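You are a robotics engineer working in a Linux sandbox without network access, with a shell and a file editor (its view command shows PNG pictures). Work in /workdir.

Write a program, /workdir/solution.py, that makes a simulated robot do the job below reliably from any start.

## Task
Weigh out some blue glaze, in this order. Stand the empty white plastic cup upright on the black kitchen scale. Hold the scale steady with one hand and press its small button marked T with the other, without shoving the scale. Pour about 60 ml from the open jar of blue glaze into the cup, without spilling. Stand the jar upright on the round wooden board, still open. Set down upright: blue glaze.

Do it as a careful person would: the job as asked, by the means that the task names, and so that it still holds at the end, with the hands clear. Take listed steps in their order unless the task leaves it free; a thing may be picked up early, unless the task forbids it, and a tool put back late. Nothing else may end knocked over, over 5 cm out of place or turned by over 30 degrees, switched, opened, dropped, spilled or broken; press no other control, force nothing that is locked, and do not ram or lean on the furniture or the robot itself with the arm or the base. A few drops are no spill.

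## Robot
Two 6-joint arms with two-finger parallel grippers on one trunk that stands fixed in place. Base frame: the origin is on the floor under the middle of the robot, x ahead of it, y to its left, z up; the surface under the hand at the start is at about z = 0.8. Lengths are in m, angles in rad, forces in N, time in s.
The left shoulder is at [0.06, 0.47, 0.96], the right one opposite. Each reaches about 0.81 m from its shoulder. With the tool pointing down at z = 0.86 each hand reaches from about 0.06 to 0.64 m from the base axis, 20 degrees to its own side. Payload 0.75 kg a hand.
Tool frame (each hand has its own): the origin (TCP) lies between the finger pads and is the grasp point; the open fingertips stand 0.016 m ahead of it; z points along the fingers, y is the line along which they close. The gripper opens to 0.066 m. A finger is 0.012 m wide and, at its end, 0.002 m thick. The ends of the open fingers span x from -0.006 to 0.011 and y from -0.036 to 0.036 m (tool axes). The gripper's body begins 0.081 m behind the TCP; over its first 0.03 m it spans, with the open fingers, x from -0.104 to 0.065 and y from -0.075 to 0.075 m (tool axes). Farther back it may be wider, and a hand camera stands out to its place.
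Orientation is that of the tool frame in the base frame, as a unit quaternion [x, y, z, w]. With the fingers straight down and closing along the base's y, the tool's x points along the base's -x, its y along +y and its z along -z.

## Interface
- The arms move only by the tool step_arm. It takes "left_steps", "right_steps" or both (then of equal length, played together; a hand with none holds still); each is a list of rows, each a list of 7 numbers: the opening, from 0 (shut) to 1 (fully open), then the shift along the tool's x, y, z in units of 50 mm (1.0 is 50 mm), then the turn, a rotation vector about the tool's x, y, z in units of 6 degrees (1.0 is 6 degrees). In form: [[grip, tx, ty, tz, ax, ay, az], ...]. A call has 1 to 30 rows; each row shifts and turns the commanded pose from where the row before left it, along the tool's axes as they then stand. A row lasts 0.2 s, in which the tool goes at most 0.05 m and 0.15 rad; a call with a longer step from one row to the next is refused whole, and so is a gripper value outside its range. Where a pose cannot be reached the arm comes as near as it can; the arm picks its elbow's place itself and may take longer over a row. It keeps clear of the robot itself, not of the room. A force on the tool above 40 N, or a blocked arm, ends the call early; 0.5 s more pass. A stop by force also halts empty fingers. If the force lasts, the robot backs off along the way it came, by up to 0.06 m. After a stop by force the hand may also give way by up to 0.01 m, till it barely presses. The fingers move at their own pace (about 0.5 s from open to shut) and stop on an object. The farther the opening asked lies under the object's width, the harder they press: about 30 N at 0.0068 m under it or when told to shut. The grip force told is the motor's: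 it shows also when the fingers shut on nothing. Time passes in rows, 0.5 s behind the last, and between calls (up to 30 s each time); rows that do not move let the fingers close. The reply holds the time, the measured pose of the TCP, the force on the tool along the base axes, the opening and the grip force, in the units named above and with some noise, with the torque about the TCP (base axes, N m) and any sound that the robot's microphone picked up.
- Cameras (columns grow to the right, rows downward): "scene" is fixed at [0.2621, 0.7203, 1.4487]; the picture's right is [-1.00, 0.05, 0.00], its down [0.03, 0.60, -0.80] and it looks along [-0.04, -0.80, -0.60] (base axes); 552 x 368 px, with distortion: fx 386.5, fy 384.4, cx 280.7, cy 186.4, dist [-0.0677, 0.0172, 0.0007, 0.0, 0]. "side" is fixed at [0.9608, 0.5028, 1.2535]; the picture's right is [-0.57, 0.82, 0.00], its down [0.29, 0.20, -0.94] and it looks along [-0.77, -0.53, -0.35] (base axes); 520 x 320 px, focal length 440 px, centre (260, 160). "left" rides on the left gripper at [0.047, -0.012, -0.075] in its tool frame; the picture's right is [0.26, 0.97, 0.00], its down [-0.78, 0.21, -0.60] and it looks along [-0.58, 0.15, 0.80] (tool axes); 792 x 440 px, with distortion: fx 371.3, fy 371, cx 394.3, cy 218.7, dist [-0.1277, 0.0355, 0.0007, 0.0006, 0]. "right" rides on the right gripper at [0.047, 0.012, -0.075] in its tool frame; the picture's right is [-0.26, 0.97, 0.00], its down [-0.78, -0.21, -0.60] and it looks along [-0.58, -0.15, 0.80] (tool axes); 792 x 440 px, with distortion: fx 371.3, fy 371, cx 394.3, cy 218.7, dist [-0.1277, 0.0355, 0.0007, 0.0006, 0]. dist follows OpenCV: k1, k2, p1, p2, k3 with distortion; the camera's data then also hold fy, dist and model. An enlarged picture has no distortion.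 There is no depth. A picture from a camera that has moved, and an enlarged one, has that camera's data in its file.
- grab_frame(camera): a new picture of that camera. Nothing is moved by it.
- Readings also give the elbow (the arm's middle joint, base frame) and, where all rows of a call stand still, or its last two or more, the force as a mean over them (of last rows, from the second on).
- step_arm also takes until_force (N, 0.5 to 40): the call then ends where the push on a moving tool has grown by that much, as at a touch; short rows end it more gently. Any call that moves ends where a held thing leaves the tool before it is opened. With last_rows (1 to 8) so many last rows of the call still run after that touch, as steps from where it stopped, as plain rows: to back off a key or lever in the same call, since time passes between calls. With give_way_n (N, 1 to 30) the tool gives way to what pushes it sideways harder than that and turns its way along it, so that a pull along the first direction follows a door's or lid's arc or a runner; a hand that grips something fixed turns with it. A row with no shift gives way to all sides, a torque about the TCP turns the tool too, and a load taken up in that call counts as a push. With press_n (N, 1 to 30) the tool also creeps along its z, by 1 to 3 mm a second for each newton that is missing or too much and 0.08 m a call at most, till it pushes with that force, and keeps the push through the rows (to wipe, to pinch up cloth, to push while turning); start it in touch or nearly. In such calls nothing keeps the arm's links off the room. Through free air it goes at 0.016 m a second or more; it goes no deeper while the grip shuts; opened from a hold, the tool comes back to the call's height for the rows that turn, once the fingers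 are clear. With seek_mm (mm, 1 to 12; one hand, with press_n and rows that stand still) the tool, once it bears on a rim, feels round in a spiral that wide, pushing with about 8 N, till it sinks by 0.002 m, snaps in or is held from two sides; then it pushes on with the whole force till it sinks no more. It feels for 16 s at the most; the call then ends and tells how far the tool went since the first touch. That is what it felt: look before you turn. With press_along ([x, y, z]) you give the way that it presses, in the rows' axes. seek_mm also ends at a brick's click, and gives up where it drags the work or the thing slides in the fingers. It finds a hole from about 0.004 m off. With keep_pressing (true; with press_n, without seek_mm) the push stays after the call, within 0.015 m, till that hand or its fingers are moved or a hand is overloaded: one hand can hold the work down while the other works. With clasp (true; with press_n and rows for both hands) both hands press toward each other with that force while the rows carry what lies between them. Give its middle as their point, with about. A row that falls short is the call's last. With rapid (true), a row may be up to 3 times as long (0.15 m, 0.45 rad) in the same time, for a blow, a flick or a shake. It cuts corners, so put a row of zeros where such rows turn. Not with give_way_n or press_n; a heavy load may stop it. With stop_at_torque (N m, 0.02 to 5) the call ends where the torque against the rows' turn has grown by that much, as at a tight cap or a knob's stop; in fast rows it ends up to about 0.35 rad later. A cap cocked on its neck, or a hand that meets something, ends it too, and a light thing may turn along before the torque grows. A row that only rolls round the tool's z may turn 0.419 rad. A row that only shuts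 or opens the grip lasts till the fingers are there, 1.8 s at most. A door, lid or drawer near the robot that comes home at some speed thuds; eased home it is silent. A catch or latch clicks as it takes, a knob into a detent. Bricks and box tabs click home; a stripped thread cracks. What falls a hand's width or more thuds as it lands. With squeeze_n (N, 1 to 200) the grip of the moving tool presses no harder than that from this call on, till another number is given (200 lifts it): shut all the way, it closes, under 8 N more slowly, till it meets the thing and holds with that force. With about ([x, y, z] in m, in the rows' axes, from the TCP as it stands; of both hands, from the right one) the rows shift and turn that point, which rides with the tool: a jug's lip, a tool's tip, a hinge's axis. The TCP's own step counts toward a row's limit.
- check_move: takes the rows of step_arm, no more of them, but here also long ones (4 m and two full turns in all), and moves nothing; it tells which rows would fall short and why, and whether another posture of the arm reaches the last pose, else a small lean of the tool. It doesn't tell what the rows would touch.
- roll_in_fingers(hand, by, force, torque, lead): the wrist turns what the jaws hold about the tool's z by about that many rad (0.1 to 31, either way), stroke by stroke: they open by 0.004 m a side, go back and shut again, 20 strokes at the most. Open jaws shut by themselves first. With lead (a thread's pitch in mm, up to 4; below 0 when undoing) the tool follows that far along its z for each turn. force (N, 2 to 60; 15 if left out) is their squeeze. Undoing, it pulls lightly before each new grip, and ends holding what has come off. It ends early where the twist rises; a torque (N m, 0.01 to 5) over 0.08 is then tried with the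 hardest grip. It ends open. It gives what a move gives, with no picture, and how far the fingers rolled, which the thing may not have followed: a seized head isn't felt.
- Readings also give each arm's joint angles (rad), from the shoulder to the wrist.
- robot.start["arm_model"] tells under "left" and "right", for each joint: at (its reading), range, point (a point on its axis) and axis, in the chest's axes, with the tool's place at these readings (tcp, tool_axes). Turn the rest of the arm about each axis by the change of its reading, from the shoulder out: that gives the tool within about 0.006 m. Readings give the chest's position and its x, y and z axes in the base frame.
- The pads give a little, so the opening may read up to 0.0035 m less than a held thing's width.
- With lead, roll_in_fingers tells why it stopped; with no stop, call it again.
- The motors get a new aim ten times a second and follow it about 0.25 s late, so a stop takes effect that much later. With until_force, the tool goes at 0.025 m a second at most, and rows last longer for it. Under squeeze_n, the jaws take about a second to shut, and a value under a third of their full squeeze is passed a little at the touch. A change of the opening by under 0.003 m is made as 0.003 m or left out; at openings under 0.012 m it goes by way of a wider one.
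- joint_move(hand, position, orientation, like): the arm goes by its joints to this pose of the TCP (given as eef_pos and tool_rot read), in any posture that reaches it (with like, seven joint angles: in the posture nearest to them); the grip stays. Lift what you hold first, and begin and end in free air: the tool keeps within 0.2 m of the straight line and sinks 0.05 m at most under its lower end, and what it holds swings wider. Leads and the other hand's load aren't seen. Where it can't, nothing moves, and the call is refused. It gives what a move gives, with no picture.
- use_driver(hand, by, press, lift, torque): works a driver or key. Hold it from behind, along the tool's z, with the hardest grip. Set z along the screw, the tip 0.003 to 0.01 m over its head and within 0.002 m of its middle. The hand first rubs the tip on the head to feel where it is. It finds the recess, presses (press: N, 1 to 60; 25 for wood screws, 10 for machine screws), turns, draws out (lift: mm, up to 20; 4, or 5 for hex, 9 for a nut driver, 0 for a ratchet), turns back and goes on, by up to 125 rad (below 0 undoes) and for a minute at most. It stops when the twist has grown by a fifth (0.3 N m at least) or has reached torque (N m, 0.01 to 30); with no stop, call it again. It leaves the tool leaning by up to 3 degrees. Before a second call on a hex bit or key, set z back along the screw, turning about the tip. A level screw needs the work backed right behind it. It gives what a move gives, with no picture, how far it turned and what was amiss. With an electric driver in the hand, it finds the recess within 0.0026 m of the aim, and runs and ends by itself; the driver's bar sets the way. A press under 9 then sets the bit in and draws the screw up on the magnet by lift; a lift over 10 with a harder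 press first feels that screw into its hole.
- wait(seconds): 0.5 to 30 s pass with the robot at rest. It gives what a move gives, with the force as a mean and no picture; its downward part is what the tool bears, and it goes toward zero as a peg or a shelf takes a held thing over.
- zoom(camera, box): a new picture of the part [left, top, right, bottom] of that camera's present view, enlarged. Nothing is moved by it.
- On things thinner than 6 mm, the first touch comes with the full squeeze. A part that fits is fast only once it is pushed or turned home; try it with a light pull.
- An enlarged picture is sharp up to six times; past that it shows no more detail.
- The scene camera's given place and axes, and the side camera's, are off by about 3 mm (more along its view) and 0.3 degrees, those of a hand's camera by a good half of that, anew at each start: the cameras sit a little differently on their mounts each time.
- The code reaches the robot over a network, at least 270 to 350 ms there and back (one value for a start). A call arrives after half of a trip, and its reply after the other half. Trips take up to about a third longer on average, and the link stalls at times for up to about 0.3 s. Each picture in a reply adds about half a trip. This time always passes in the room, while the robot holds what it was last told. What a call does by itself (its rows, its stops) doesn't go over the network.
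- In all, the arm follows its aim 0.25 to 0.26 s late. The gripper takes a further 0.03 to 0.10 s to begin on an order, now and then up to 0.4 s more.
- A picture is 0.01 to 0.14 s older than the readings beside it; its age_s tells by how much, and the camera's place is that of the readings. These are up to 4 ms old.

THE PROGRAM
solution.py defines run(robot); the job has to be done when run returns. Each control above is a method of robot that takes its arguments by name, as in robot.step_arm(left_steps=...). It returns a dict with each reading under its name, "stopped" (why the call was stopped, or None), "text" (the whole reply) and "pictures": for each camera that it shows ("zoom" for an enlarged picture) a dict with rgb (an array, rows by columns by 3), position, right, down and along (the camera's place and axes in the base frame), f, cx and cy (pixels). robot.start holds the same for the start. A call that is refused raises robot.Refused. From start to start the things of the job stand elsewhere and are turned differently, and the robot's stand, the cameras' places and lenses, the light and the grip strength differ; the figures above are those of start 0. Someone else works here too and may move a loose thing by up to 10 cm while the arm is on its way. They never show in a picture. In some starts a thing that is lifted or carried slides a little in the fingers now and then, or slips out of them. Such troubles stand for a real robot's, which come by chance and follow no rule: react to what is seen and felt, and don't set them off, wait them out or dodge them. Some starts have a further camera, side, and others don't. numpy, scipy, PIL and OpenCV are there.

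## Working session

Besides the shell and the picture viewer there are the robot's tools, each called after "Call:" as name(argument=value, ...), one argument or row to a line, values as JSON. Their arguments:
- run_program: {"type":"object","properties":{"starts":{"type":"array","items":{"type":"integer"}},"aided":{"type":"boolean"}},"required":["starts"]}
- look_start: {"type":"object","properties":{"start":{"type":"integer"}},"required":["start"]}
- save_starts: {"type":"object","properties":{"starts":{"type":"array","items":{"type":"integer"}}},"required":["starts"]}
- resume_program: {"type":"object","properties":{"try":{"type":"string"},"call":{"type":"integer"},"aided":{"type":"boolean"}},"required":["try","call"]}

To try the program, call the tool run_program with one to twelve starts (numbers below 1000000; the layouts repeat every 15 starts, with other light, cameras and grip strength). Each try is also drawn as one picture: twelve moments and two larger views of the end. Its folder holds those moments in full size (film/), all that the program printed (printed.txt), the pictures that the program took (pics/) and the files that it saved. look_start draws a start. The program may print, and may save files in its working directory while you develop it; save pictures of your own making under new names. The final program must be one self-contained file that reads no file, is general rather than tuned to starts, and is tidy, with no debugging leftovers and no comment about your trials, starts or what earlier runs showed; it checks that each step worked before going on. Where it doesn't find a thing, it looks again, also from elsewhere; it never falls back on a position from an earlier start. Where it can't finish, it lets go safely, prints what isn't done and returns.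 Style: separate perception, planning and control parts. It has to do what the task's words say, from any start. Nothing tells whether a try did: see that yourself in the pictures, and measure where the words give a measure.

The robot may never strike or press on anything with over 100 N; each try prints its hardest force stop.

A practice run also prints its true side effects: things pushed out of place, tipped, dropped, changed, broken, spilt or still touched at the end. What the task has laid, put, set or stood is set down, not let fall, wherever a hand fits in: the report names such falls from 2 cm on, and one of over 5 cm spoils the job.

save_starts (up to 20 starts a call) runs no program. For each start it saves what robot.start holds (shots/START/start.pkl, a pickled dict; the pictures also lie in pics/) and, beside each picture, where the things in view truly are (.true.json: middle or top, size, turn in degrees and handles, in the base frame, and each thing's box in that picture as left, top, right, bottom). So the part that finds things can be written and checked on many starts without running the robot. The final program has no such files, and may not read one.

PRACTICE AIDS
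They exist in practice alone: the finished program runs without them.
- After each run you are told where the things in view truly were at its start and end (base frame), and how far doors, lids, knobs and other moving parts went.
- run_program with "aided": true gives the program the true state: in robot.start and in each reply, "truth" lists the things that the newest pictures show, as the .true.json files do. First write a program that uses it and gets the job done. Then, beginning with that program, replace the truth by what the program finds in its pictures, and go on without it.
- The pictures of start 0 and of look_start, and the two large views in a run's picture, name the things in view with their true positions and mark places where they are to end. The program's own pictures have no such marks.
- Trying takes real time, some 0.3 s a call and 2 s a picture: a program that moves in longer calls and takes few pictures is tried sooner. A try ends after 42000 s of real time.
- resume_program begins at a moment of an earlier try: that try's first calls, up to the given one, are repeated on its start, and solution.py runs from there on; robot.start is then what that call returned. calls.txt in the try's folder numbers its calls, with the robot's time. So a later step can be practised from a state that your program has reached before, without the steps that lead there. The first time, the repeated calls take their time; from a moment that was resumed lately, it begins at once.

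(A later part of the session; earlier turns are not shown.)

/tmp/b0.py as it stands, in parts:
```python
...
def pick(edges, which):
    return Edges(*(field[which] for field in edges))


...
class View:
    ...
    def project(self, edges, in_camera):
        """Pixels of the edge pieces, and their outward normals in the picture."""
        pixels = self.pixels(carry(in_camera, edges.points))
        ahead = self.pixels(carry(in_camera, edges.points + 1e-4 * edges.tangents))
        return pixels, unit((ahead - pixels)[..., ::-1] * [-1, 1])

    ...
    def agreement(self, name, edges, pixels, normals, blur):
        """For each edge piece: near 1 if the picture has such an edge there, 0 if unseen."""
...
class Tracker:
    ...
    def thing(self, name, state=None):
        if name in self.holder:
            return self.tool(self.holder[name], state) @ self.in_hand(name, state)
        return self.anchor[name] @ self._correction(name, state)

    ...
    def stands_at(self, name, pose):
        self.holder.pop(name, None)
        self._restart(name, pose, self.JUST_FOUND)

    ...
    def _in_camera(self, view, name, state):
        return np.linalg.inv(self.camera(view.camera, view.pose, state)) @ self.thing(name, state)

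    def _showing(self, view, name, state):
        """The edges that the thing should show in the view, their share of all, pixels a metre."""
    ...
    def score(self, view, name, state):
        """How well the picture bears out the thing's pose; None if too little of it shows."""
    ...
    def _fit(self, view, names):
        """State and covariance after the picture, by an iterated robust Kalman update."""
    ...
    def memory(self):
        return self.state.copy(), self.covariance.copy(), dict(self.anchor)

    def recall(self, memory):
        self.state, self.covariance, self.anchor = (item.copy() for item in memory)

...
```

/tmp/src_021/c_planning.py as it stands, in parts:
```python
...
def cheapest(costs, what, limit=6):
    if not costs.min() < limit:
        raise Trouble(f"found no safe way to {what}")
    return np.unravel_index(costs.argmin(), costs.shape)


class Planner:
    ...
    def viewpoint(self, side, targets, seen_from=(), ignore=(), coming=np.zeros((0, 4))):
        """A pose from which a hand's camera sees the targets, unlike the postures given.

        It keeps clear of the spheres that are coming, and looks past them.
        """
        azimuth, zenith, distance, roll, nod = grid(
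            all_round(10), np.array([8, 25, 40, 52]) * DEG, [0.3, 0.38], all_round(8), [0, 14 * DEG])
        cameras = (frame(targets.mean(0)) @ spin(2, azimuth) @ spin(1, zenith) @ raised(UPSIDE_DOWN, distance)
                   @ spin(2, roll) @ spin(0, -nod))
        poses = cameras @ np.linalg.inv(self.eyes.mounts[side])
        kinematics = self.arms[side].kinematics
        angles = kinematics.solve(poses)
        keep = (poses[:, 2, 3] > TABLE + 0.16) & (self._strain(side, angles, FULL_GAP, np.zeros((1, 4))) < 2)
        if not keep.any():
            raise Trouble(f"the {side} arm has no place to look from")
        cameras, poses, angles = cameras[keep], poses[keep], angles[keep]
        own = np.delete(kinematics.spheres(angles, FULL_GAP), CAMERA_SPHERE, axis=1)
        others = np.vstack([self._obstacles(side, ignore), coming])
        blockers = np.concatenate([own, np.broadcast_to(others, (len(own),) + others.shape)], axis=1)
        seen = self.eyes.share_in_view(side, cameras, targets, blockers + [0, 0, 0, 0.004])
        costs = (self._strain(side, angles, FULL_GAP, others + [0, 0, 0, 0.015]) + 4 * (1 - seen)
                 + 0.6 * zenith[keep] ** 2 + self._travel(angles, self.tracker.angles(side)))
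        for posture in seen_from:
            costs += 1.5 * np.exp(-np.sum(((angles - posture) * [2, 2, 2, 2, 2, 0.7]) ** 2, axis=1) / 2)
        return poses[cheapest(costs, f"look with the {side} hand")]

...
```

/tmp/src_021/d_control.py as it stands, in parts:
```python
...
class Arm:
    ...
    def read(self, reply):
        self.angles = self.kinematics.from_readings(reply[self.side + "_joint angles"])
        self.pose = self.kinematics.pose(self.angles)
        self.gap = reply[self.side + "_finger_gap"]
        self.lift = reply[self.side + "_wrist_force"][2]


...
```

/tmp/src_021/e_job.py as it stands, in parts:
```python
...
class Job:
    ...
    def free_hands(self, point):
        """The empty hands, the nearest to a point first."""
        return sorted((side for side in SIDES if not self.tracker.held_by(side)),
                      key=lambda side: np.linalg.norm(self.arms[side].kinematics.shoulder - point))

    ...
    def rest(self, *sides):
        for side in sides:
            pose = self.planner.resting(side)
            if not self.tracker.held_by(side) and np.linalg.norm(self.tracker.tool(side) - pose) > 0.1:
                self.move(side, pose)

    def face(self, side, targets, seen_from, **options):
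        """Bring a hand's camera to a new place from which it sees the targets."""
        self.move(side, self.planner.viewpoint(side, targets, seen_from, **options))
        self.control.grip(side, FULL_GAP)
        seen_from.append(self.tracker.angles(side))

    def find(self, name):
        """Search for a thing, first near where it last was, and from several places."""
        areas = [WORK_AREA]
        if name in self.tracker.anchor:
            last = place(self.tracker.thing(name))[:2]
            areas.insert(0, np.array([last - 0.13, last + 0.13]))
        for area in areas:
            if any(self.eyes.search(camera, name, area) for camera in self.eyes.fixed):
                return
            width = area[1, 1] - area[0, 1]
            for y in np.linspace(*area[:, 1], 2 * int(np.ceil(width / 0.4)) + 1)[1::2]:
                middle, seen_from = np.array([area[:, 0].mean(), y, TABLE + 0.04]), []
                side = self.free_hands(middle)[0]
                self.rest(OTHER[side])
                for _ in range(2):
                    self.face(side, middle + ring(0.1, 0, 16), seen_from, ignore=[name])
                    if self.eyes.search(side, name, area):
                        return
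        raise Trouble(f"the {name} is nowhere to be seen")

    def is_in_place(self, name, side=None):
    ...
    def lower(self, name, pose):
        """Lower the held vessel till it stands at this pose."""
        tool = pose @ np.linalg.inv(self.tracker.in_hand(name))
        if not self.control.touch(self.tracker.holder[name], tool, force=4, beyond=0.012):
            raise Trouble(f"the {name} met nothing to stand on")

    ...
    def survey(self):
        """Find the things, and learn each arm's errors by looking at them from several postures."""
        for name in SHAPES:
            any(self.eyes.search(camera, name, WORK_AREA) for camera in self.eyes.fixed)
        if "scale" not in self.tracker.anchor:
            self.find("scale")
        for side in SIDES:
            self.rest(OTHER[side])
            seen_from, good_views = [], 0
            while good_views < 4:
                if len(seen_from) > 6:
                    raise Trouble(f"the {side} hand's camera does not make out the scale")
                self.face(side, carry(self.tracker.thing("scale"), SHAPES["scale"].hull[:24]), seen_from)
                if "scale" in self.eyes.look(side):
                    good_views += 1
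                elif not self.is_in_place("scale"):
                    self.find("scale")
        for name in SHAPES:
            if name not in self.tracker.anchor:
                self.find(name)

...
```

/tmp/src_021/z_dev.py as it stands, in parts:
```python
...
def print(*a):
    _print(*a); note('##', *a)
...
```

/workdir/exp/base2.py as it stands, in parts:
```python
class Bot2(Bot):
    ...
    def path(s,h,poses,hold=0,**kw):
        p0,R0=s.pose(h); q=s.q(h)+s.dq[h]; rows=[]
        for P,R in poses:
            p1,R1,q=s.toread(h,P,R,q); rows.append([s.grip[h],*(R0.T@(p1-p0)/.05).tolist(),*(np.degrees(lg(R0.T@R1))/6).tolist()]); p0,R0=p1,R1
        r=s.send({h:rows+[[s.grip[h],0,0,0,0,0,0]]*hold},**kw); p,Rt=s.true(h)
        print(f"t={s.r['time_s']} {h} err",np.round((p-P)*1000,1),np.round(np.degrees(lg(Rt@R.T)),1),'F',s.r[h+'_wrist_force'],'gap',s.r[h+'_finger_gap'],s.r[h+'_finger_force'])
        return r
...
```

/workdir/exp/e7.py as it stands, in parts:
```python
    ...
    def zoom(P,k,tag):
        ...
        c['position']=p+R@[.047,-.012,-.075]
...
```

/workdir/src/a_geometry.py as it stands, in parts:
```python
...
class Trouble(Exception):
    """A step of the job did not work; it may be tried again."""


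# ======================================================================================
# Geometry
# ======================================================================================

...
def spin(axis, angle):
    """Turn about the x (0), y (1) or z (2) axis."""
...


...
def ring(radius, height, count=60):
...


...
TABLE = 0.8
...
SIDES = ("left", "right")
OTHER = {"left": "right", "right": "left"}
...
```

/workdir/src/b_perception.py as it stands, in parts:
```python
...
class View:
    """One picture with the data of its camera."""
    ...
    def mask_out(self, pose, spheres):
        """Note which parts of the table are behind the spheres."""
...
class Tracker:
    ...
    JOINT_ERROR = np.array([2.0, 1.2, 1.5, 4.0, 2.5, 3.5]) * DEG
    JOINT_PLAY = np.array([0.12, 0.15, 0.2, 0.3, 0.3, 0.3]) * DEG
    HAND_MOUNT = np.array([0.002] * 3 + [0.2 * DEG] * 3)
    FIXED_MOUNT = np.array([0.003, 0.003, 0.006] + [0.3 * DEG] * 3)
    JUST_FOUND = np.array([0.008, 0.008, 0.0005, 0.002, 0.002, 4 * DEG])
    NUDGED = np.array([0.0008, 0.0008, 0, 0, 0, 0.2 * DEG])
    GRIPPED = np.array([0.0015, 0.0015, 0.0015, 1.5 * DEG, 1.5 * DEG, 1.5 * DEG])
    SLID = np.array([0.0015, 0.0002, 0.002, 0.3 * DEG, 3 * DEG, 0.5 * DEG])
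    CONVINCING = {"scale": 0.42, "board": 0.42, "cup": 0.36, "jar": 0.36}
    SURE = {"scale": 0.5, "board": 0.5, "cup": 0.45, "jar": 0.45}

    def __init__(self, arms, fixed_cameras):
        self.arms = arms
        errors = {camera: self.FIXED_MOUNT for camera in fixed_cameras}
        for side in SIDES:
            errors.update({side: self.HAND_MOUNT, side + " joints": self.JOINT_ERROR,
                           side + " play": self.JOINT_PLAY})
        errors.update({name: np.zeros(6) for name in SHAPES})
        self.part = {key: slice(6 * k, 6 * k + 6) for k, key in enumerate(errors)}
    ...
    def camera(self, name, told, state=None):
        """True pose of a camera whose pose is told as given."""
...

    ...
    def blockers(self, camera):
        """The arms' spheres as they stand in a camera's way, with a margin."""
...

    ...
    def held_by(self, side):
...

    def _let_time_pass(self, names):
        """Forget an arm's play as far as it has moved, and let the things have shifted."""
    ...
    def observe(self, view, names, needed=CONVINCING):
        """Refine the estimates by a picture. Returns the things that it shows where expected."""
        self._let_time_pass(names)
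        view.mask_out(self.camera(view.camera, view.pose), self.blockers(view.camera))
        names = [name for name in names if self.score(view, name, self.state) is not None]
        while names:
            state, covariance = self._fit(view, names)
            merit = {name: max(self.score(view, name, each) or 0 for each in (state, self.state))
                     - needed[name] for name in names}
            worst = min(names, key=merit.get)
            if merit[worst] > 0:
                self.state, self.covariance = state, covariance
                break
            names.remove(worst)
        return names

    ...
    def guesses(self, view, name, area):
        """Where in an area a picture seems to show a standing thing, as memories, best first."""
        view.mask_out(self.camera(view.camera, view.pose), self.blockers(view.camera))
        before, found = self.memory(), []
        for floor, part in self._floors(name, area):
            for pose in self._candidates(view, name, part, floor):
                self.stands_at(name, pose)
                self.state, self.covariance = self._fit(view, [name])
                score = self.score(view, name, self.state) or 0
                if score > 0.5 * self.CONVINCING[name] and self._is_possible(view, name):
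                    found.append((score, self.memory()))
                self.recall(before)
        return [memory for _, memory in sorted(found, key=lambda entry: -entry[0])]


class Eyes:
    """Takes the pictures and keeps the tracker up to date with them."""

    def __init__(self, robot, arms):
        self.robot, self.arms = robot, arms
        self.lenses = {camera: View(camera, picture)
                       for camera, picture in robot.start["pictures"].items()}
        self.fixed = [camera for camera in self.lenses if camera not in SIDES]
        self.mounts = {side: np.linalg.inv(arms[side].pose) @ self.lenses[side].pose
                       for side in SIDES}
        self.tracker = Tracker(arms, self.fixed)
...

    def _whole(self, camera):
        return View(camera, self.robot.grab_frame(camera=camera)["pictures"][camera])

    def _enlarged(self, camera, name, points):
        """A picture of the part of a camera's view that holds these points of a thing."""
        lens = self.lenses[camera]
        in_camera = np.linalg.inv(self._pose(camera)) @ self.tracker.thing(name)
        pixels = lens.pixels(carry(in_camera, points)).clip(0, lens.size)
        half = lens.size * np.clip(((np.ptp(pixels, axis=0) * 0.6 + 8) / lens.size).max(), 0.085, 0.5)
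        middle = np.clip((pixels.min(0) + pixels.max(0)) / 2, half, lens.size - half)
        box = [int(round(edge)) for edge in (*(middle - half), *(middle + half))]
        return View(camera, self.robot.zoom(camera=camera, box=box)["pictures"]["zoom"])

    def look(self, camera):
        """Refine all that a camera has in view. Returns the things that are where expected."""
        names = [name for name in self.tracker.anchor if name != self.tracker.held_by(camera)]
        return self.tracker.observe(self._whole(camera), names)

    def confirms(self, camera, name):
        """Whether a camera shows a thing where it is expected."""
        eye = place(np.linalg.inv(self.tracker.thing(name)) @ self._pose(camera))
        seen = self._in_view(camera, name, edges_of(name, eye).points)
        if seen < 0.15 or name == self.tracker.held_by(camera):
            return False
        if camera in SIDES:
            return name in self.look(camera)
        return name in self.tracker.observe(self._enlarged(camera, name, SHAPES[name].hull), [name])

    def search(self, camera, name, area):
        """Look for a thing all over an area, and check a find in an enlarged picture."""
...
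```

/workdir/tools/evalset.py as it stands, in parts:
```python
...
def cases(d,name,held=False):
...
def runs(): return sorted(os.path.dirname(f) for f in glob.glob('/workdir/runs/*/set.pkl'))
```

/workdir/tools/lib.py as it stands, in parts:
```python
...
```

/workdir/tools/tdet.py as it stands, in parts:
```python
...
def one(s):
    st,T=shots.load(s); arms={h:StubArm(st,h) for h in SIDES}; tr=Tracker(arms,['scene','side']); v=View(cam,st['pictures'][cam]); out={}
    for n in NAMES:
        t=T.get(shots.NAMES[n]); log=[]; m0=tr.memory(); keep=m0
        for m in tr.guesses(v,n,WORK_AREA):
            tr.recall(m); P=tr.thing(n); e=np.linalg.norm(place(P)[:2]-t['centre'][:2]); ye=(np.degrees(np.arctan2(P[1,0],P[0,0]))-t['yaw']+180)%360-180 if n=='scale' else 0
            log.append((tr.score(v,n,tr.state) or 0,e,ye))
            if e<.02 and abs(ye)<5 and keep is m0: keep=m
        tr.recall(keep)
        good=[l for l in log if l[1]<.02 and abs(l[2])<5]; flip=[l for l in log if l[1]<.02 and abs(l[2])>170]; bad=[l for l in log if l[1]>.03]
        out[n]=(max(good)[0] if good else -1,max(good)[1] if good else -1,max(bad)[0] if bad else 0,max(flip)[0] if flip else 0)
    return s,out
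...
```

View /workdir/view/a.png

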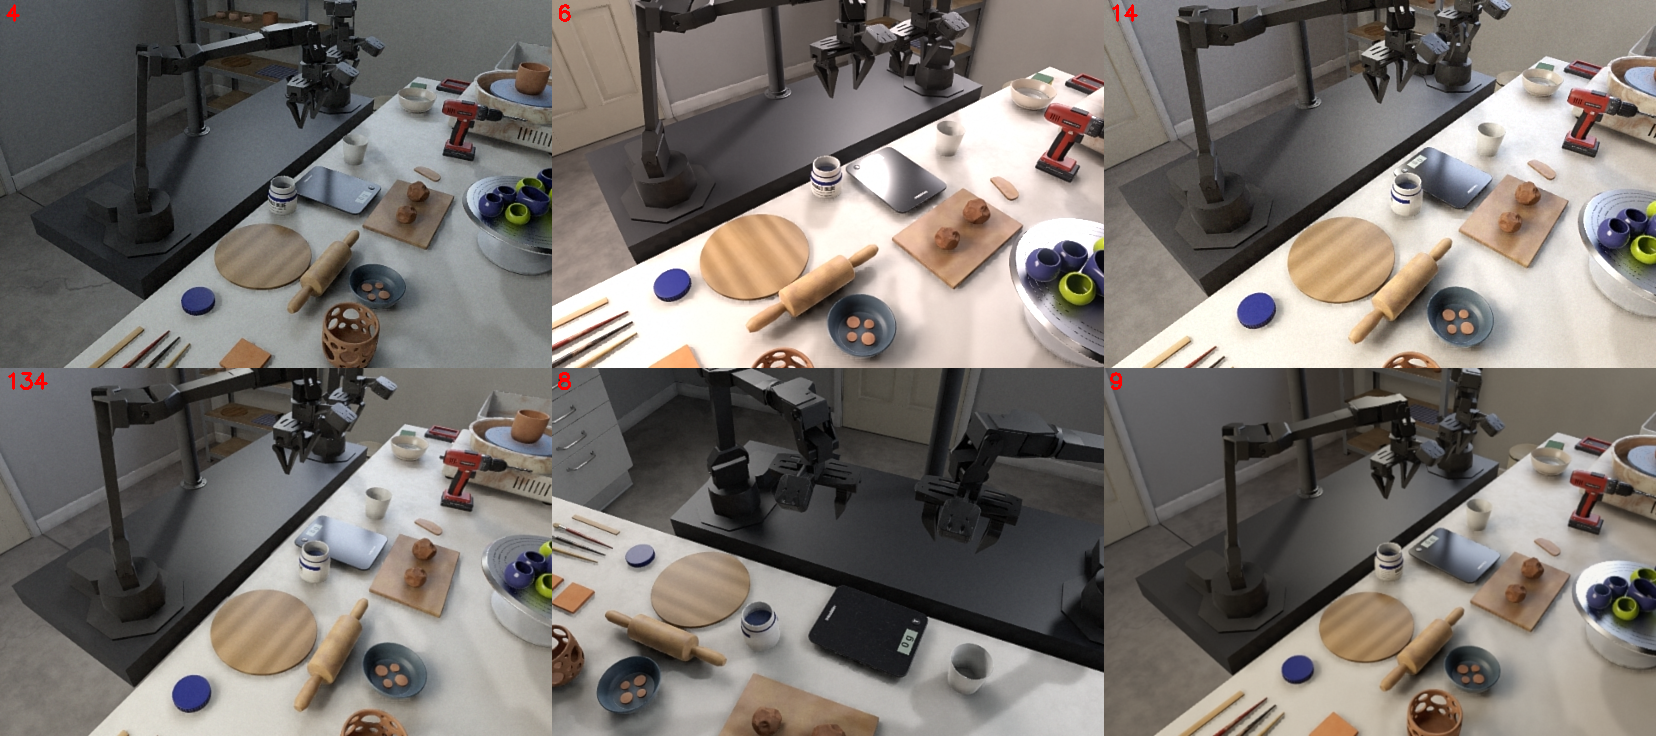

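```bash
cd /workdir && cat > /tmp/t20.py <<'E'
exec(open('/workdir/tools/evalset.py').read())
def disp(tr,v):
    edges,share,scale=tr._showing(v,'scale',tr.state); e=pick(edges,edges.polarity<0)
    if len(e.points)==0: return 0,0
    px,nn=v.project(e,tr._in_camera(v,'scale',tr.state))
    return v.agreement('scale',e,px,nn,.0008*scale).sum()/57, len(e.points)/57
def one(d):
    out=[]
    for tr,v,r in cases(d,'scale'):
        if v.distortion.any(): continue
        m=tr.memory(); row=[]; P=tr.thing('scale')
        for end in (0,np.pi):
            tr.recall(m); tr.stands_at('scale',P@spin(2,end)); tr.state,tr.covariance=tr._fit(v,['scale']); row+=[tr.score(v,'scale',tr.state) or 0,*disp(tr,v)]
        out.append((d[-11:],r['n'],r['camera'],row))
    return out
R=sum(Pool(2).map(one,runs()),[]); pickle.dump(R,open('/tmp/t20.pkl','wb'))
for cams in(('scene',),('side',),SIDES):
    A=np.array([r[3] for r in R if r[2] in cams]); print(cams,len(A)); a=A[A[:,2]>.8]; b=A[A[:,5]>.5]
    print(' true score',np.percentile(A[:,0],[0,5,25,50]).round(2),'disp',np.percentile(a[:,1],[0,5,15,25,50]).round(2),len(a))
    print(' flip score',np.percentile(b[:,3],[50,90,100]).round(2) if len(b) else '', 'disp',np.percentile(A[:,4],[50,90,100]).round(2))
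print([ (r[0],r[1],r[2],np.round(r[3],2).tolist()) for r in R if r[3][2]>.8 and r[3][1]<.45])
E
time python3 /tmp/t20.py
```

```text
('scene',) 64
 true score [0.45 0.54 0.76 0.83] disp [0.06 0.12 0.77 0.92 0.95] 56
 flip score [0.47 0.56 0.64] disp [0.01 0.35 0.54]
('side',) 27
 true score [0.4  0.42 0.57 0.72] disp [0.25 0.31 0.34 0.35 0.66] 23
 flip score [0.46 0.51 0.52] disp [0.   0.5  0.55]
('left', 'right') 55
 true score [0.61 0.67 0.88 0.89] disp [0.61 0.67 0.96 0.96 0.97] 55
 flip score  disp [0. 0. 0.]
[('/021_start6', 69, 'scene', [0.55, 0.13, 1.0, 0.37, 0.36, 1.0]), ('/021_start6', 90, 'scene', [0.53, 0.12, 1.0, 0.45, 0.06, 1.0]), ('/021_start6', 94, 'scene', [0.47, 0.13, 1.0, 0.43, 0.07, 1.0]), ('/021_start6', 113, 'scene', [0.47, 0.12, 1.0, 0.39, 0.02, 1.0]), ('/021_start6', 163, 'scene', [0.45, 0.06, 1.0, 0.39, 0.09, 1.0]), ('/021_start9', 49, 'side', [0.57, 0.31, 0.81, 0.37, 0.0, 1.0]), ('/021_start9', 68, 'side', [0.54, 0.33, 0.84, 0.41, 0.0, 1.0]), ('/021_start9', 91, 'side', [0.43, 0.35, 1.0, 0.33, 0.03, 1.0]), ('/021_start9', 120, 'side', [0.42, 0.36, 1.0, 0.39, 0.01, 1.0]), ('/021_start9', 127, 'side', [0.47, 0.32, 1.0, 0.42, 0.02, 1.0]), ('/021_start9', 172, 'side', [0.4, 0.35, 1.0, 0.41, 0.02, 1.0]), ('/021_start9', 190, 'side', [0.47, 0.25, 1.0, 0.41, 0.29, 1.0])]
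real	0m27.610s
user	0m41.897s
sys	0m2.287s
```

```bash
cd /workdir && python3 - <<'E'
import sys; sys.path.insert(0,'tools'); from ed import sub
sub('b_perception.py',('''    CONVINCING = {"scale": 0.42, "board": 0.42, "cup": 0.36, "jar": 0.36}
    SURE = {"scale": 0.5, "board": 0.5, "cup": 0.45, "jar": 0.45}
''','''    CONVINCING = {"scale": 0.47, "board": 0.42, "cup": 0.36, "jar": 0.36}
    SURE = {"scale": 0.55, "board": 0.5, "cup": 0.45, "jar": 0.45}
'''),('''        return [memory for _, memory in sorted(found, key=lambda entry: -entry[0])]
''','''        return [memory for _, memory in sorted(found, key=lambda entry: -entry[0])]

    def settle_ends(self, view):
        """The scale's outline is the same both ways round: keep the way that its display fits."""
        before, scores = self.memory(), []
        both_ways = self.thing("scale") @ spin(2, np.array([0, np.pi]))
        for pose in both_ways:
            self.stands_at("scale", pose)
            scores.append(self.score(view, "scale", self._fit(view, ["scale"])[0]) or 0)
            self.recall(before)
        if scores[1] > max(scores[0] + 0.1, self.SURE["scale"]):
            self.stands_at("scale", both_ways[1])
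'''),
('''        self._let_time_pass(names)
        view.mask_out(self.camera(view.camera, view.pose), self.blockers(view.camera))
''','''        self._let_time_pass(names)
'''),
('''        view.mask_out(self.camera(view.camera, view.pose), self.blockers(view.camera))
        before, found = self.memory(), []
''','''        before, found = self.memory(), []
'''),
('''    def _whole(self, camera):
        return View(camera, self.robot.grab_frame(camera=camera)["pictures"][camera])
''','''    def _view(self, camera, picture):
        view = View(camera, picture)
        view.mask_out(self.tracker.camera(camera, view.pose), self.tracker.blockers(camera))
        return view

    def _whole(self, camera):
        return self._view(camera, self.robot.grab_frame(camera=camera)["pictures"][camera])
'''),
('''        return View(camera, self.robot.zoom(camera=camera, box=box)["pictures"]["zoom"])
''','''        return self._view(camera, self.robot.zoom(camera=camera, box=box)["pictures"]["zoom"])
'''),
('''    def look(self, camera):
        """Refine all that a camera has in view. Returns the things that are where expected."""
        names = [name for name in self.tracker.anchor if name != self.tracker.held_by(camera)]
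        return self.tracker.observe(self._whole(camera), names)
''','''    def _refine(self, view):
        """Refine all that a picture shows. Returns the things that are where expected."""
        held = self.tracker.held_by(view.camera)
        return self.tracker.observe(view, [name for name in self.tracker.anchor if name != held])

    def studies_scale(self, side):
        """Whether a hand's camera that has all of the scale in view makes it out."""
        view = self._whole(side)
        self.tracker.settle_ends(view)
        return "scale" in self._refine(view)
'''),
('''            return name in self.look(camera)
''','''            return name in self._refine(self._whole(camera))
'''))
sub('e_job.py',('''if "scale" in self.eyes.look(side):''','''if self.eyes.studies_scale(side):'''),
('force=4, beyond','force=6, beyond'),
('''            width = area[1, 1] - area[0, 1]
            for y in np.linspace(*area[:, 1], 2 * int(np.ceil(width / 0.4)) + 1)[1::2]:
                middle, seen_from = np.array([area[:, 0].mean(), y, TABLE + 0.04]), []
                side = self.free_hands(middle)[0]
                self.rest(OTHER[side])
                for _ in range(2):
                    self.face(side, middle + ring(0.1, 0, 16), seen_from, ignore=[name])
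                    if self.eyes.search(side, name, area):
                        return
        raise Trouble(f"the {name} is nowhere to be seen")
''','''            strips = int(np.ceil((area[1, 1] - area[0, 1]) / 0.4))
            for y in sorted(np.linspace(*area[:, 1], 2 * strips + 1)[1::2], key=abs):
                if self.search_by_hand(name, area, np.array([area[:, 0].mean(), y, TABLE + 0.04])):
                    return
        raise Trouble(f"the {name} is nowhere to be seen")
'''),
('''    def find(self, name):''','''    def search_by_hand(self, name, area, point):
        """Look for a thing round a point from two places, as far as the hand gets there."""
        side, seen_from = self.free_hands(point)[0], []
        self.rest(OTHER[side])
        for _ in range(2):
            try:
                self.face(side, point + ring(0.1, 0, 16), seen_from, ignore=[name])
            except NoWay:
                return False
            if self.eyes.search(side, name, area):
                return True
        return False

    def find(self, name):'''))
sub('a_geometry.py',('''    """A step of the job did not work; it may be tried again."""
''','''    """A step of the job did not work; it may be tried again."""


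class NoWay(Trouble):
    """The planner has found no safe pose or way."""
'''))
sub('c_planning.py',('raise Trouble(f"found no safe way','raise NoWay(f"found no safe way'),('raise Trouble(f"the {side} arm has no place','raise NoWay(f"the {side} arm has no place'))
E
grep -n "mask_out\|View(" tools/*.py | cut -c1-140; tools/build.sh
```

```text
tools/evalset.py:16:        seen.append(key); v=View(r['camera'],dict(pic,rgb=cv2.imdecode(pic['rgb'],1))); tr._let_time_pass([name]); v.mas
tools/tdet.py:6:    st,T=shots.load(s); arms={h:StubArm(st,h) for h in SIDES}; tr=Tracker(arms,['scene','side']); v=View(cam,st['pictures'][
1688 solution.py
```

```bash
cd /workdir && sed -i "s/v=View(cam,st\['pictures'\]\[cam\]); out={}/v=View(cam,st['pictures'][cam]); v.mask_out(tr.camera(cam,v.pose),tr.blockers(cam)); out={}/" tools/tdet.py && cat tools/summ.py
```

```text
import sys,re,glob
for d in sorted(sum((glob.glob(f'/workdir/runs/{a}*') for a in sys.argv[1:]),[])):
    try: L=open(d+'/out.txt').read().split('\n')
    except Exception: continue
    t=None; P=[]; lips=[]
    for l in L:
        m=re.search(r'tip_jar (\S+) -> (\S+) lip \((\S+) (\S+) (\S+)\)',l)
        if m: t=float(m[2]); lips.append([float(x) for x in m.groups()[2:]])
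        m=re.search(r'grams \w+ (\d+)',l)
        if m and t is not None and int(m[1]): P.append(f'{t:.1f}:{m[1]}')
    tl=[abs(int(a)-float(b)) for l in L for a,b in re.findall(r'tilt (\d+)/(\d+)',l)]
    print(d.split('/')[-1],' '.join(P),'| lip',max([max(abs(x[0]),abs(x[1])) for x in lips] or [0]),'tilterr',max(tl or [0]))
    T=[]
    for i,l in enumerate(L):
        if ' touch ' in l:
            F=[]
            for k in range(i-1,0,-1):
                m=re.search(r' reach .* F (\S+)',L[k])
                if m: F.insert(0,m[1])
                elif 'click' in L[k]: F.insert(0,'c')
                elif 'TEXT' not in L[k]: break
            print('    ',l.split('touch ')[1],' '.join(F))
    for l in L:
        if l.startswith('##') and 'Done' not in l or 'TEXT' in l and 'click' not in l: print('    ',l[:200])
```

Call:
run_program(
  starts=[11,12,13,14,17,21],
  aided=true,
)

```text
start 11: the program ran to its end; ended at 371 s after 212 calls; force stops 0; side effects: none; picture: runs/022_start11/film.png
truly, at the start (base frame, m): mixing cup middle [0.362, 0.224, 0.838], turned -32.0 degrees; scale pan top [0.376, -0.005, 0.818], turned -84.0 degrees; scale middle [0.358, -0.007, 0.809], turned -84.0 degrees; scale tare button middle [0.279, -0.071, 0.819], slid to -0.0 (shut 0.0, open 0.002); blue glaze jar middle [0.437, -0.178, 0.841], turned -52.0 degrees; wooden bat middle [0.367, -0.385, 0.804], turned 86.0 degrees; large ball of soft clay middle [0.6, 0.06, 0.834]; rolling pin middle [0.535, -0.34, 0.828], turned -90.0 degrees; clay board middle [0.605, 0.0, 0.806], turned -88.0 degrees; small ball of soft clay middle [0.61, -0.055, 0.831]; wooden rib middle [0.58, 0.222, 0.803], turned -20.0 degrees
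truly, at the end (base frame, m): mixing cup middle [0.376, -0.005, 0.856], turned -68.0 degrees; scale pan top [0.376, -0.005, 0.818], turned -84.0 degrees; scale middle [0.358, -0.007, 0.809], turned -84.0 degrees; scale tare button middle [0.279, -0.071, 0.819], slid to -0.0 (shut 0.0, open 0.002); blue glaze jar middle [0.37, -0.384, 0.849], turned -116.0 degrees; wooden bat middle [0.367, -0.385, 0.804], turned 86.0 degrees; blue glaze jar lid middle [0.35, -0.56, 0.807], turned -90.0 degrees; rolling pin middle [0.535, -0.34, 0.828], turned -90.0 degrees; cordless drill middle [0.608, 0.399, 0.893], turned 10.0 degrees
truly, parts that move: scale tare button slides from 0 (shut) to 2 (open) mm: -0 at the start, -0 to 2 on the way, -0 at the end; drill direction selector slides from -4 (shut) to 4 (open) mm: 4 at the start, 4 to 4 on the way, 4 at the end; drill trigger slides from 0 (shut) to 8 (open) mm: -0 at the start, -0 to -0 on the way, -0 at the end; wheel speed dial turns from 0 (shut) to 240 (open) degrees: 0 at the start, 0 to 0 on the way, 0 at the end
Setback: the cup is no longer where it was.
Done: the scale shows 62 g of glaze.

start 12: the program ran to its end; ended at 348 s after 196 calls; force stops 0; side effects: none; picture: runs/022_start12/film.png
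truly, at the start (base frame, m): mixing cup middle [0.338, 0.174, 0.838], turned 154.0 degrees; scale pan top [0.312, 0.0, 0.818], turned 94.0 degrees; scale middle [0.33, 0.001, 0.809], turned 94.0 degrees; scale tare button middle [0.411, 0.062, 0.819], slid to -0.0 (shut 0.0, open 0.002); blue glaze jar middle [0.392, -0.211, 0.841], turned 29.0 degrees; wooden bat middle [0.325, -0.41, 0.804], turned -90.0 degrees; small ball of soft clay middle [0.56, -0.105, 0.831]; rolling pin middle [0.485, -0.39, 0.828], turned -90.0 degrees; clay board middle [0.555, -0.05, 0.806], turned -88.0 degrees; large ball of soft clay middle [0.55, 0.01, 0.834]; wooden rib middle [0.53, 0.172, 0.803], turned -20.0 degrees; drill direction selector middle [0.568, 0.354, 0.932], slid to 0.004 (shut -0.004, open 0.004); cordless drill middle [0.558, 0.349, 0.893], turned 10.0 degrees; cut-out clay disc middle [0.58, -0.38, 0.809], turned -90.0 degrees; cut-out clay disc middle [0.6, -0.36, 0.809], turned -90.0 degrees; drill trigger middle [0.587, 0.354, 0.915], slid to -0.0 (shut 0.0, open 0.008)
truly, at the end (base frame, m): mixing cup middle [0.312, -0.003, 0.856], turned 116.0 degrees; scale pan top [0.312, 0.0, 0.818], turned 95.0 degrees; scale middle [0.33, 0.001, 0.809], turned 95.0 degrees; scale tare button middle [0.411, 0.063, 0.819], slid to -0.0 (shut 0.0, open 0.002); blue glaze jar middle [0.324, -0.407, 0.849], turned -22.0 degrees; wooden bat middle [0.325, -0.41, 0.804], turned -90.0 degrees; rolling pin middle [0.485, -0.39, 0.828], turned -90.0 degrees; blue glaze jar lid middle [0.3, -0.61, 0.807], turned -90.0 degrees; cordless drill middle [0.558, 0.349, 0.893], turned 10.0 degrees; water bowl middle [0.32, 0.63, 0.831], turned -90.0 degrees; drill trigger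 middle [0.587, 0.354, 0.915], slid to -0.0 (shut 0.0, open 0.008); cut-out clay disc middle [0.58, -0.38, 0.809], turned -90.0 degrees; wooden rib middle [0.53, 0.172, 0.803], turned -20.0 degrees; scrap dish middle [0.6, -0.38, 0.818], turned -90.0 degrees; cut-out clay disc middle [0.6, -0.36, 0.809], turned -90.0 degrees
truly, parts that move: scale tare button slides from 0 (shut) to 2 (open) mm: -0 at the start, -0 to 1.2 on the way, -0 at the end; drill direction selector slides from -4 (shut) to 4 (open) mm: 4 at the start, 4 to 4 on the way, 4 at the end; drill trigger slides from 0 (shut) to 8 (open) mm: -0 at the start, -0 to -0 on the way, -0 at the end; drill clutch ring turns from 0 (shut) to 320 (open) degrees: 320.4 at the start, 320.4 to 320.4 on the way, 320.4 at the end; drill chuck with its bit turns from 0 (shut) to 90 (open) degrees: 0 at the start, 0 to 0 on the way, 0 at the end; wheel speed dial turns from 0 (shut) to 240 (open) degrees: 0 at the start, 0 to 0 on the way, 0 at the end
Done: the scale shows 61 g of glaze.

start 13: the program ran to its end; ended at 345 s after 196 calls; force stops 0; side effects: none; picture: runs/022_start13/film.png
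truly, at the start (base frame, m): mixing cup middle [0.325, 0.293, 0.838], turned 37.0 degrees; scale pan top [0.33, 0.04, 0.818], turned -82.0 degrees; scale middle [0.312, 0.038, 0.809], turned -82.0 degrees; scale tare button middle [0.234, -0.028, 0.819], slid to -0.0 (shut 0.0, open 0.002); blue glaze jar middle [0.374, -0.136, 0.841], turned 173.0 degrees; wooden bat middle [0.325, -0.31, 0.804], turned -90.0 degrees; large ball of soft clay middle [0.55, 0.11, 0.834]; clay board middle [0.555, 0.05, 0.806], turned -88.0 degrees; small ball of soft clay middle [0.56, -0.005, 0.831]; rolling pin middle [0.485, -0.29, 0.828], turned -90.0 degrees; wooden rib middle [0.53, 0.272, 0.803], turned -20.0 degrees
truly, at the end (base frame, m): mixing cup middle [0.331, 0.039, 0.856], turned 46.0 degrees; scale pan top [0.33, 0.04, 0.818], turned -82.0 degrees; scale middle [0.312, 0.038, 0.809], turned -82.0 degrees; scale tare button middle [0.234, -0.028, 0.819], slid to -0.0 (shut 0.0, open 0.002); blue glaze jar middle [0.324, -0.31, 0.849], turned 122.0 degrees; wooden bat middle [0.325, -0.31, 0.804], turned -90.0 degrees; blue glaze jar lid middle [0.3, -0.51, 0.807], turned -90.0 degrees; rolling pin middle [0.485, -0.29, 0.828], turned -90.0 degrees; cordless drill middle [0.558, 0.449, 0.893], turned 10.0 degrees; drill trigger middle [0.587, 0.454, 0.915], slid to -0.0 (shut 0.0, open 0.008); drill clutch ring middle [0.613, 0.458, 0.958], turned to 320.4 degrees (shut 0.0, open 320.0); wooden rib middle [0.53, 0.272, 0.803], turned -20.0 degrees; bisque test tile middle [0.47, -0.57, 0.804], turned -90.0 degrees; stirring stick middle [0.25, -0.71, 0.802], turned -92.0 degrees; drill chuck with its bit middle [0.65, 0.465, 0.958], turned to 0.0 degrees (shut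 0.0, open 90.0)
truly, parts that move: scale tare button slides from 0 (shut) to 2 (open) mm: -0 at the start, -0 to 1.9 on the way, -0 at the end; drill trigger slides from 0 (shut) to 8 (open) mm: -0 at the start, -0 to -0 on the way, -0 at the end; drill clutch ring turns from 0 (shut) to 320 (open) degrees: 320.4 at the start, 320.4 to 320.4 on the way, 320.4 at the end; drill chuck with its bit turns from 0 (shut) to 90 (open) degrees: 0 at the start, 0 to 0 on the way, 0 at the end; drill direction selector slides from -4 (shut) to 4 (open) mm: 4 at the start, 4 to 4 on the way, 4 at the end
Done: the scale shows 60 g of glaze.

start 14: the program ran to its end; ended at 373 s after 202 calls; force stops 0; side effects: none; picture: runs/022_start14/film.png
truly, at the start (base frame, m): mixing cup middle [0.365, 0.198, 0.838], turned -80.0 degrees; scale pan top [0.358, 0.0, 0.818], turned -90.0 degrees; scale middle [0.34, 0.0, 0.809], turned -90.0 degrees; scale tare button middle [0.254, -0.055, 0.819], slid to -0.0 (shut 0.0, open 0.002); blue glaze jar middle [0.332, -0.146, 0.841], turned -72.0 degrees; wooden bat middle [0.325, -0.36, 0.804], turned -90.0 degrees; large ball of soft clay middle [0.55, 0.06, 0.834]; small ball of soft clay middle [0.56, -0.055, 0.831]; rolling pin middle [0.485, -0.34, 0.828], turned -90.0 degrees; wooden rib middle [0.53, 0.223, 0.803], turned -20.0 degrees; clay board middle [0.555, 0.0, 0.806], turned -88.0 degrees; drill direction selector middle [0.568, 0.405, 0.932], slid to 0.004 (shut -0.004, open 0.004)
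truly, at the end (base frame, m): mixing cup middle [0.358, 0.0, 0.856], turned -63.0 degrees; scale pan top [0.358, 0.0, 0.818], turned -90.0 degrees; scale middle [0.34, 0.0, 0.809], turned -90.0 degrees; scale tare button middle [0.254, -0.055, 0.819], slid to -0.0 (shut 0.0, open 0.002); blue glaze jar middle [0.325, -0.36, 0.849], turned -134.0 degrees; wooden bat middle [0.325, -0.36, 0.804], turned -90.0 degrees; blue glaze jar lid middle [0.3, -0.56, 0.807], turned -90.0 degrees; rolling pin middle [0.485, -0.34, 0.828], turned -90.0 degrees; cordless drill middle [0.558, 0.399, 0.893], turned 10.0 degrees; drill trigger middle [0.587, 0.404, 0.915], slid to -0.0 (shut 0.0, open 0.008); drill clutch ring middle [0.613, 0.409, 0.958], turned to 320.4 degrees (shut 0.0, open 320.0); wheel speed dial middle [0.47, 0.622, 0.854], turned to 0.0 degrees (shut 0.0, open 240.0); water bowl middle [0.32, 0.68, 0.831], turned -90.0 degrees; wooden rib middle [0.53, 0.223, 0.803], turned -20.0 degrees; cut-out clay disc middle [0.58, -0.33, 0.809], turned -90.0 degrees; drill chuck with its bit middle [0.65, 0.415, 0.958], turned to 0.0 degrees (shut 0.0, open 90.0)
truly, parts that move: scale tare button slides from 0 (shut) to 2 (open) mm: -0 at the start, -0 to 1 on the way, -0 at the end; drill direction selector slides from -4 (shut) to 4 (open) mm: 4 at the start, 4 to 4 on the way, 4 at the end; drill trigger slides from 0 (shut) to 8 (open) mm: -0 at the start, -0 to -0 on the way, -0 at the end; drill clutch ring turns from 0 (shut) to 320 (open) degrees: 320.4 at the start, 320.4 to 320.4 on the way, 320.4 at the end; drill chuck with its bit turns from 0 (shut) to 90 (open) degrees: 0 at the start, 0 to 0 on the way, 0 at the end; wheel speed dial turns from 0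 (shut) to 240 (open) degrees: 0 at the start, 0 to 0 on the way, 0 at the end
Done: the scale shows 59 g of glaze.

start 17: the program ran to its end; ended at 352 s after 191 calls; force stops 0; side effects: none; picture: runs/022_start17/film.png
truly, at the start (base frame, m): mixing cup middle [0.297, 0.18, 0.838], turned -114.0 degrees; scale pan top [0.391, -0.032, 0.818], turned -91.0 degrees; scale middle [0.373, -0.032, 0.809], turned -91.0 degrees; scale tare button middle [0.286, -0.085, 0.819], slid to -0.0 (shut 0.0, open 0.002); blue glaze jar middle [0.304, -0.183, 0.841], turned 85.0 degrees; wooden bat middle [0.375, -0.36, 0.804], turned -90.0 degrees; rolling pin middle [0.535, -0.34, 0.828], turned -90.0 degrees; large ball of soft clay middle [0.6, 0.06, 0.834]; small ball of soft clay middle [0.61, -0.055, 0.831]; clay board middle [0.605, 0.0, 0.806], turned -88.0 degrees; wooden rib middle [0.58, 0.222, 0.803], turned -20.0 degrees; cut-out clay disc middle [0.63, -0.33, 0.809], turned -90.0 degrees
truly, at the end (base frame, m): mixing cup middle [0.391, -0.035, 0.856], turned -157.0 degrees; scale pan top [0.391, -0.032, 0.818], turned -91.0 degrees; scale middle [0.373, -0.032, 0.809], turned -91.0 degrees; scale tare button middle [0.286, -0.085, 0.819], slid to -0.0 (shut 0.0, open 0.002); blue glaze jar middle [0.379, -0.364, 0.849], turned 33.0 degrees; wooden bat middle [0.375, -0.36, 0.804], turned -90.0 degrees; blue glaze jar lid middle [0.35, -0.56, 0.807], turned -90.0 degrees; rolling pin middle [0.535, -0.34, 0.828], turned -90.0 degrees
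truly, parts that move: scale tare button slides from 0 (shut) to 2 (open) mm: -0 at the start, -0 to 1 on the way, -0 at the end; drill direction selector slides from -4 (shut) to 4 (open) mm: 4 at the start, 4 to 4 on the way, 4 at the end; drill trigger slides from 0 (shut) to 8 (open) mm: -0 at the start, -0 to -0 on the way, -0 at the end; wheel speed dial turns from 0 (shut) to 240 (open) degrees: 0 at the start, 0 to 0 on the way, 0 at the end; drill clutch ring turns from 0 (shut) to 320 (open) degrees: 320.4 at the start, 320.4 to 320.4 on the way, 320.4 at the end; drill chuck with its bit turns from 0 (shut) to 90 (open) degrees: 0 at the start, 0 to 0 on the way, 0 at the end
Done: the scale shows 59 g of glaze.

start 21: the program ran to its end; ended at 357 s after 200 calls; force stops 0; side effects: none; picture: runs/022_start21/film.png
truly, at the start (base frame, m): mixing cup middle [0.325, 0.232, 0.838], turned -90.0 degrees; scale pan top [0.352, 0.015, 0.818], turned -91.0 degrees; scale middle [0.334, 0.015, 0.809], turned -91.0 degrees; scale tare button middle [0.247, -0.039, 0.819], slid to -0.0 (shut 0.0, open 0.002); blue glaze jar middle [0.253, -0.143, 0.841], turned 33.0 degrees; wooden bat middle [0.326, -0.389, 0.804], turned 2.0 degrees; small ball of soft clay middle [0.56, -0.055, 0.831]; rolling pin middle [0.485, -0.34, 0.828], turned -90.0 degrees; large ball of soft clay middle [0.55, 0.06, 0.834]; clay board middle [0.555, 0.0, 0.806], turned -88.0 degrees; wooden rib middle [0.53, 0.222, 0.803], turned -20.0 degrees; drill direction selector middle [0.568, 0.404, 0.932], slid to 0.004 (shut -0.004, open 0.004)
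truly, at the end (base frame, m): mixing cup middle [0.352, 0.014, 0.856], turned -134.0 degrees; scale pan top [0.352, 0.015, 0.818], turned -91.0 degrees; scale middle [0.334, 0.015, 0.809], turned -91.0 degrees; scale tare button middle [0.247, -0.039, 0.819], slid to -0.0 (shut 0.0, open 0.002); blue glaze jar middle [0.326, -0.393, 0.849], turned 76.0 degrees; wooden bat middle [0.326, -0.389, 0.804], turned 2.0 degrees; blue glaze jar lid middle [0.3, -0.56, 0.807], turned -90.0 degrees; rolling pin middle [0.485, -0.34, 0.828], turned -90.0 degrees; wooden rib middle [0.53, 0.222, 0.803], turned -20.0 degrees; cut-out clay disc middle [0.58, -0.33, 0.809], turned -90.0 degrees; bisque test tile middle [0.47, -0.62, 0.804], turned -90.0 degrees; scrap dish middle [0.6, -0.33, 0.818], turned -90.0 degrees
truly, parts that move: scale tare button slides from 0 (shut) to 2 (open) mm: -0 at the start, -0 to 2 on the way, -0 at the end; drill direction selector slides from -4 (shut) to 4 (open) mm: 4 at the start, 4 to 4 on the way, 4 at the end; drill trigger slides from 0 (shut) to 8 (open) mm: -0 at the start, -0 to -0 on the way, -0 at the end; drill clutch ring turns from 0 (shut) to 320 (open) degrees: 320.4 at the start, 320.4 to 320.4 on the way, 320.4 at the end; drill chuck with its bit turns from 0 (shut) to 90 (open) degrees: 0 at the start, 0 to 0 on the way, 0 at the end; wheel speed dial turns from 0 (shut) to 240 (open) degrees: 0 at the start, 0 to 0 on the way, 0 at the end
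Done: the scale shows 61 g of glaze.
```

```bash
cd /workdir && python3 tools/summ.py 022 && cat tools/after.py && python3 tools/after.py 1.4 022
```

```text
022_start11 53.0:2 56.9:26 59.8:43 62.6:56 63.4:63 0.4:62 | lip 7.0 tilterr 3.0
     left True off (0.5 -0.4 1.1) 5.7 5.8 6.1 12.4
     left True off (-0.4 -1.9 1.1) 6.7 5.5 5.7 5.7 8.7 11.2 14.8
     right True off (-0.4 0.2 -2.6) 5.9 6.9 6.0 6.3 7.7 c 9.3
     right True off (1.0 0.9 -3.6) 6.8 5.8 6.6 5.5 5.8 10.3 19.2
     ## Setback: the cup is no longer where it was.
022_start12 51.5:2 55.4:21 59.1:40 62.4:54 63.4:61 0.3:61 | lip 7.0 tilterr 2.0
     left True off (1.4 -0.4 3.0) -7.4 4.9 9.1 13.2
     right True off (0.9 1.0 1.9) 5.6 5.7 5.8 8.4 8.7 11.2 12.9
     left True off (-0.0 -0.9 -3.9) 5.7 5.4 5.9 5.9 5.5 5.7 c 7.7
     right True off (1.2 2.4 0.9) -7.3 5.0 7.6 10.9 15.4
022_start13 54.5:8 58.1:32 61.6:51 63.2:60 0.9:60 | lip 7.0 tilterr 1.0
     left True off (0.3 -1.3 -1.1) 6.2 5.9 6.1 6.3 8.8 13.2
     left True off (1.3 -2.1 -0.1) 7.2 5.9 5.8 6.7 8.3 11.7 14.4
     right True off (0.5 0.8 -2.5) 4.9 5.7 5.3 5.9 7.6 c 9.0
     right True off (0.3 -0.5 0.5) 1.2 5.6 6.0 6.3 12.6
022_start14 54.4:7 58.3:32 62.1:52 63.1:60 0.8:59 | lip 7.0 tilterr 2.0
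     left True off (-0.2 -0.7 -0.4) -10.4 3.8 6.2 6.6 8.9 13.1
     left True off (0.8 -1.0 0.8) 6.0 6.7 6.7 5.6 9.0 12.1 16.1
     right True off (-0.1 -1.5 -1.9) 7.0 6.2 7.0 8.0 c 8.4
     right True off (-0.8 0.2 -2.4) 7.3 6.8 7.7 7.0 8.5 15.2
022_start17 54.2:7 57.8:30 61.3:48 63.1:59 0.2:59 | lip 7.0 tilterr 1.0
     left True off (2.0 -2.4 2.4) 5.0 5.8 5.2 6.8 9.2 12.2
     left True off (-1.2 -1.6 0.9) 4.7 5.8 6.0 8.2 11.4 13.6
     right True off (1.2 1.0 -1.4) 5.1 5.5 5.3 5.7 c 6.7
     right True off (3.1 -1.9 0.6) -3.6 5.3 5.1 5.4 9.2 13.9
022_start21 54.2:4 57.5:27 61.1:45 63.1:56 63.8:61 0.3:61 | lip 7.0 tilterr 1.0
     left True off (0.6 1.3 0.9) -5.3 5.7 7.3 9.0 12.9
     left True off (0.4 -2.8 -0.5) 6.6 5.6 5.7 5.8 8.0 12.3 15.5
     right True off (-0.1 0.4 -2.9) 3.8 5.9 6.1 5.2 6.4 c 8.8
     right True off (1.7 1.5 2.5) 6.4 6.9 6.2 9.3 15.8
"""after.py RUNs: last whole picture of the watcher during the pour, cropped round the cup"""
import sys,glob,pickle,cv2,re,numpy as np; sys.path.insert(0,'/workdir/tools'); from mont import mont
ims=[];tags=[]
for d in sorted(sum((glob.glob(f'/workdir/runs/{a}*') for a in sys.argv[2:]),[])):
    D=pickle.load(open(d+'/log.pkl','rb'))['log']; L=open(d+'/out.txt').read().split('\n')
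    end=max(i for i,l in enumerate(L) if 'tip_jar 0.0' in l)
    n=[int(l[1:].split()[0]) for l in L[:end] if re.search(r'observe (left|right) .*cup',l)][-1]
    r=D[n-1][2]; p=list(r['pictures'].values())[0]; i=cv2.imdecode(p['rgb'],1)[:,:,::-1].copy()
    g=cv2.GaussianBlur(i.astype(np.float32),(0,0),2); m=(g[...,0]>g[...,2]*1.35+8); ys,xs=np.nonzero(m); x,y=int(np.median(xs)),int(np.median(ys))
    x=np.clip(x,200,i.shape[1]-200); y=np.clip(y,160,i.shape[0]-160)
    ims.append(i[y-160:y+160,x-200:x+200].copy()); tags.append(d.split('/')[-1]+f' {n}')
mont(ims,'/workdir/view/a.png',3,float(sys.argv[1]),tags)
```

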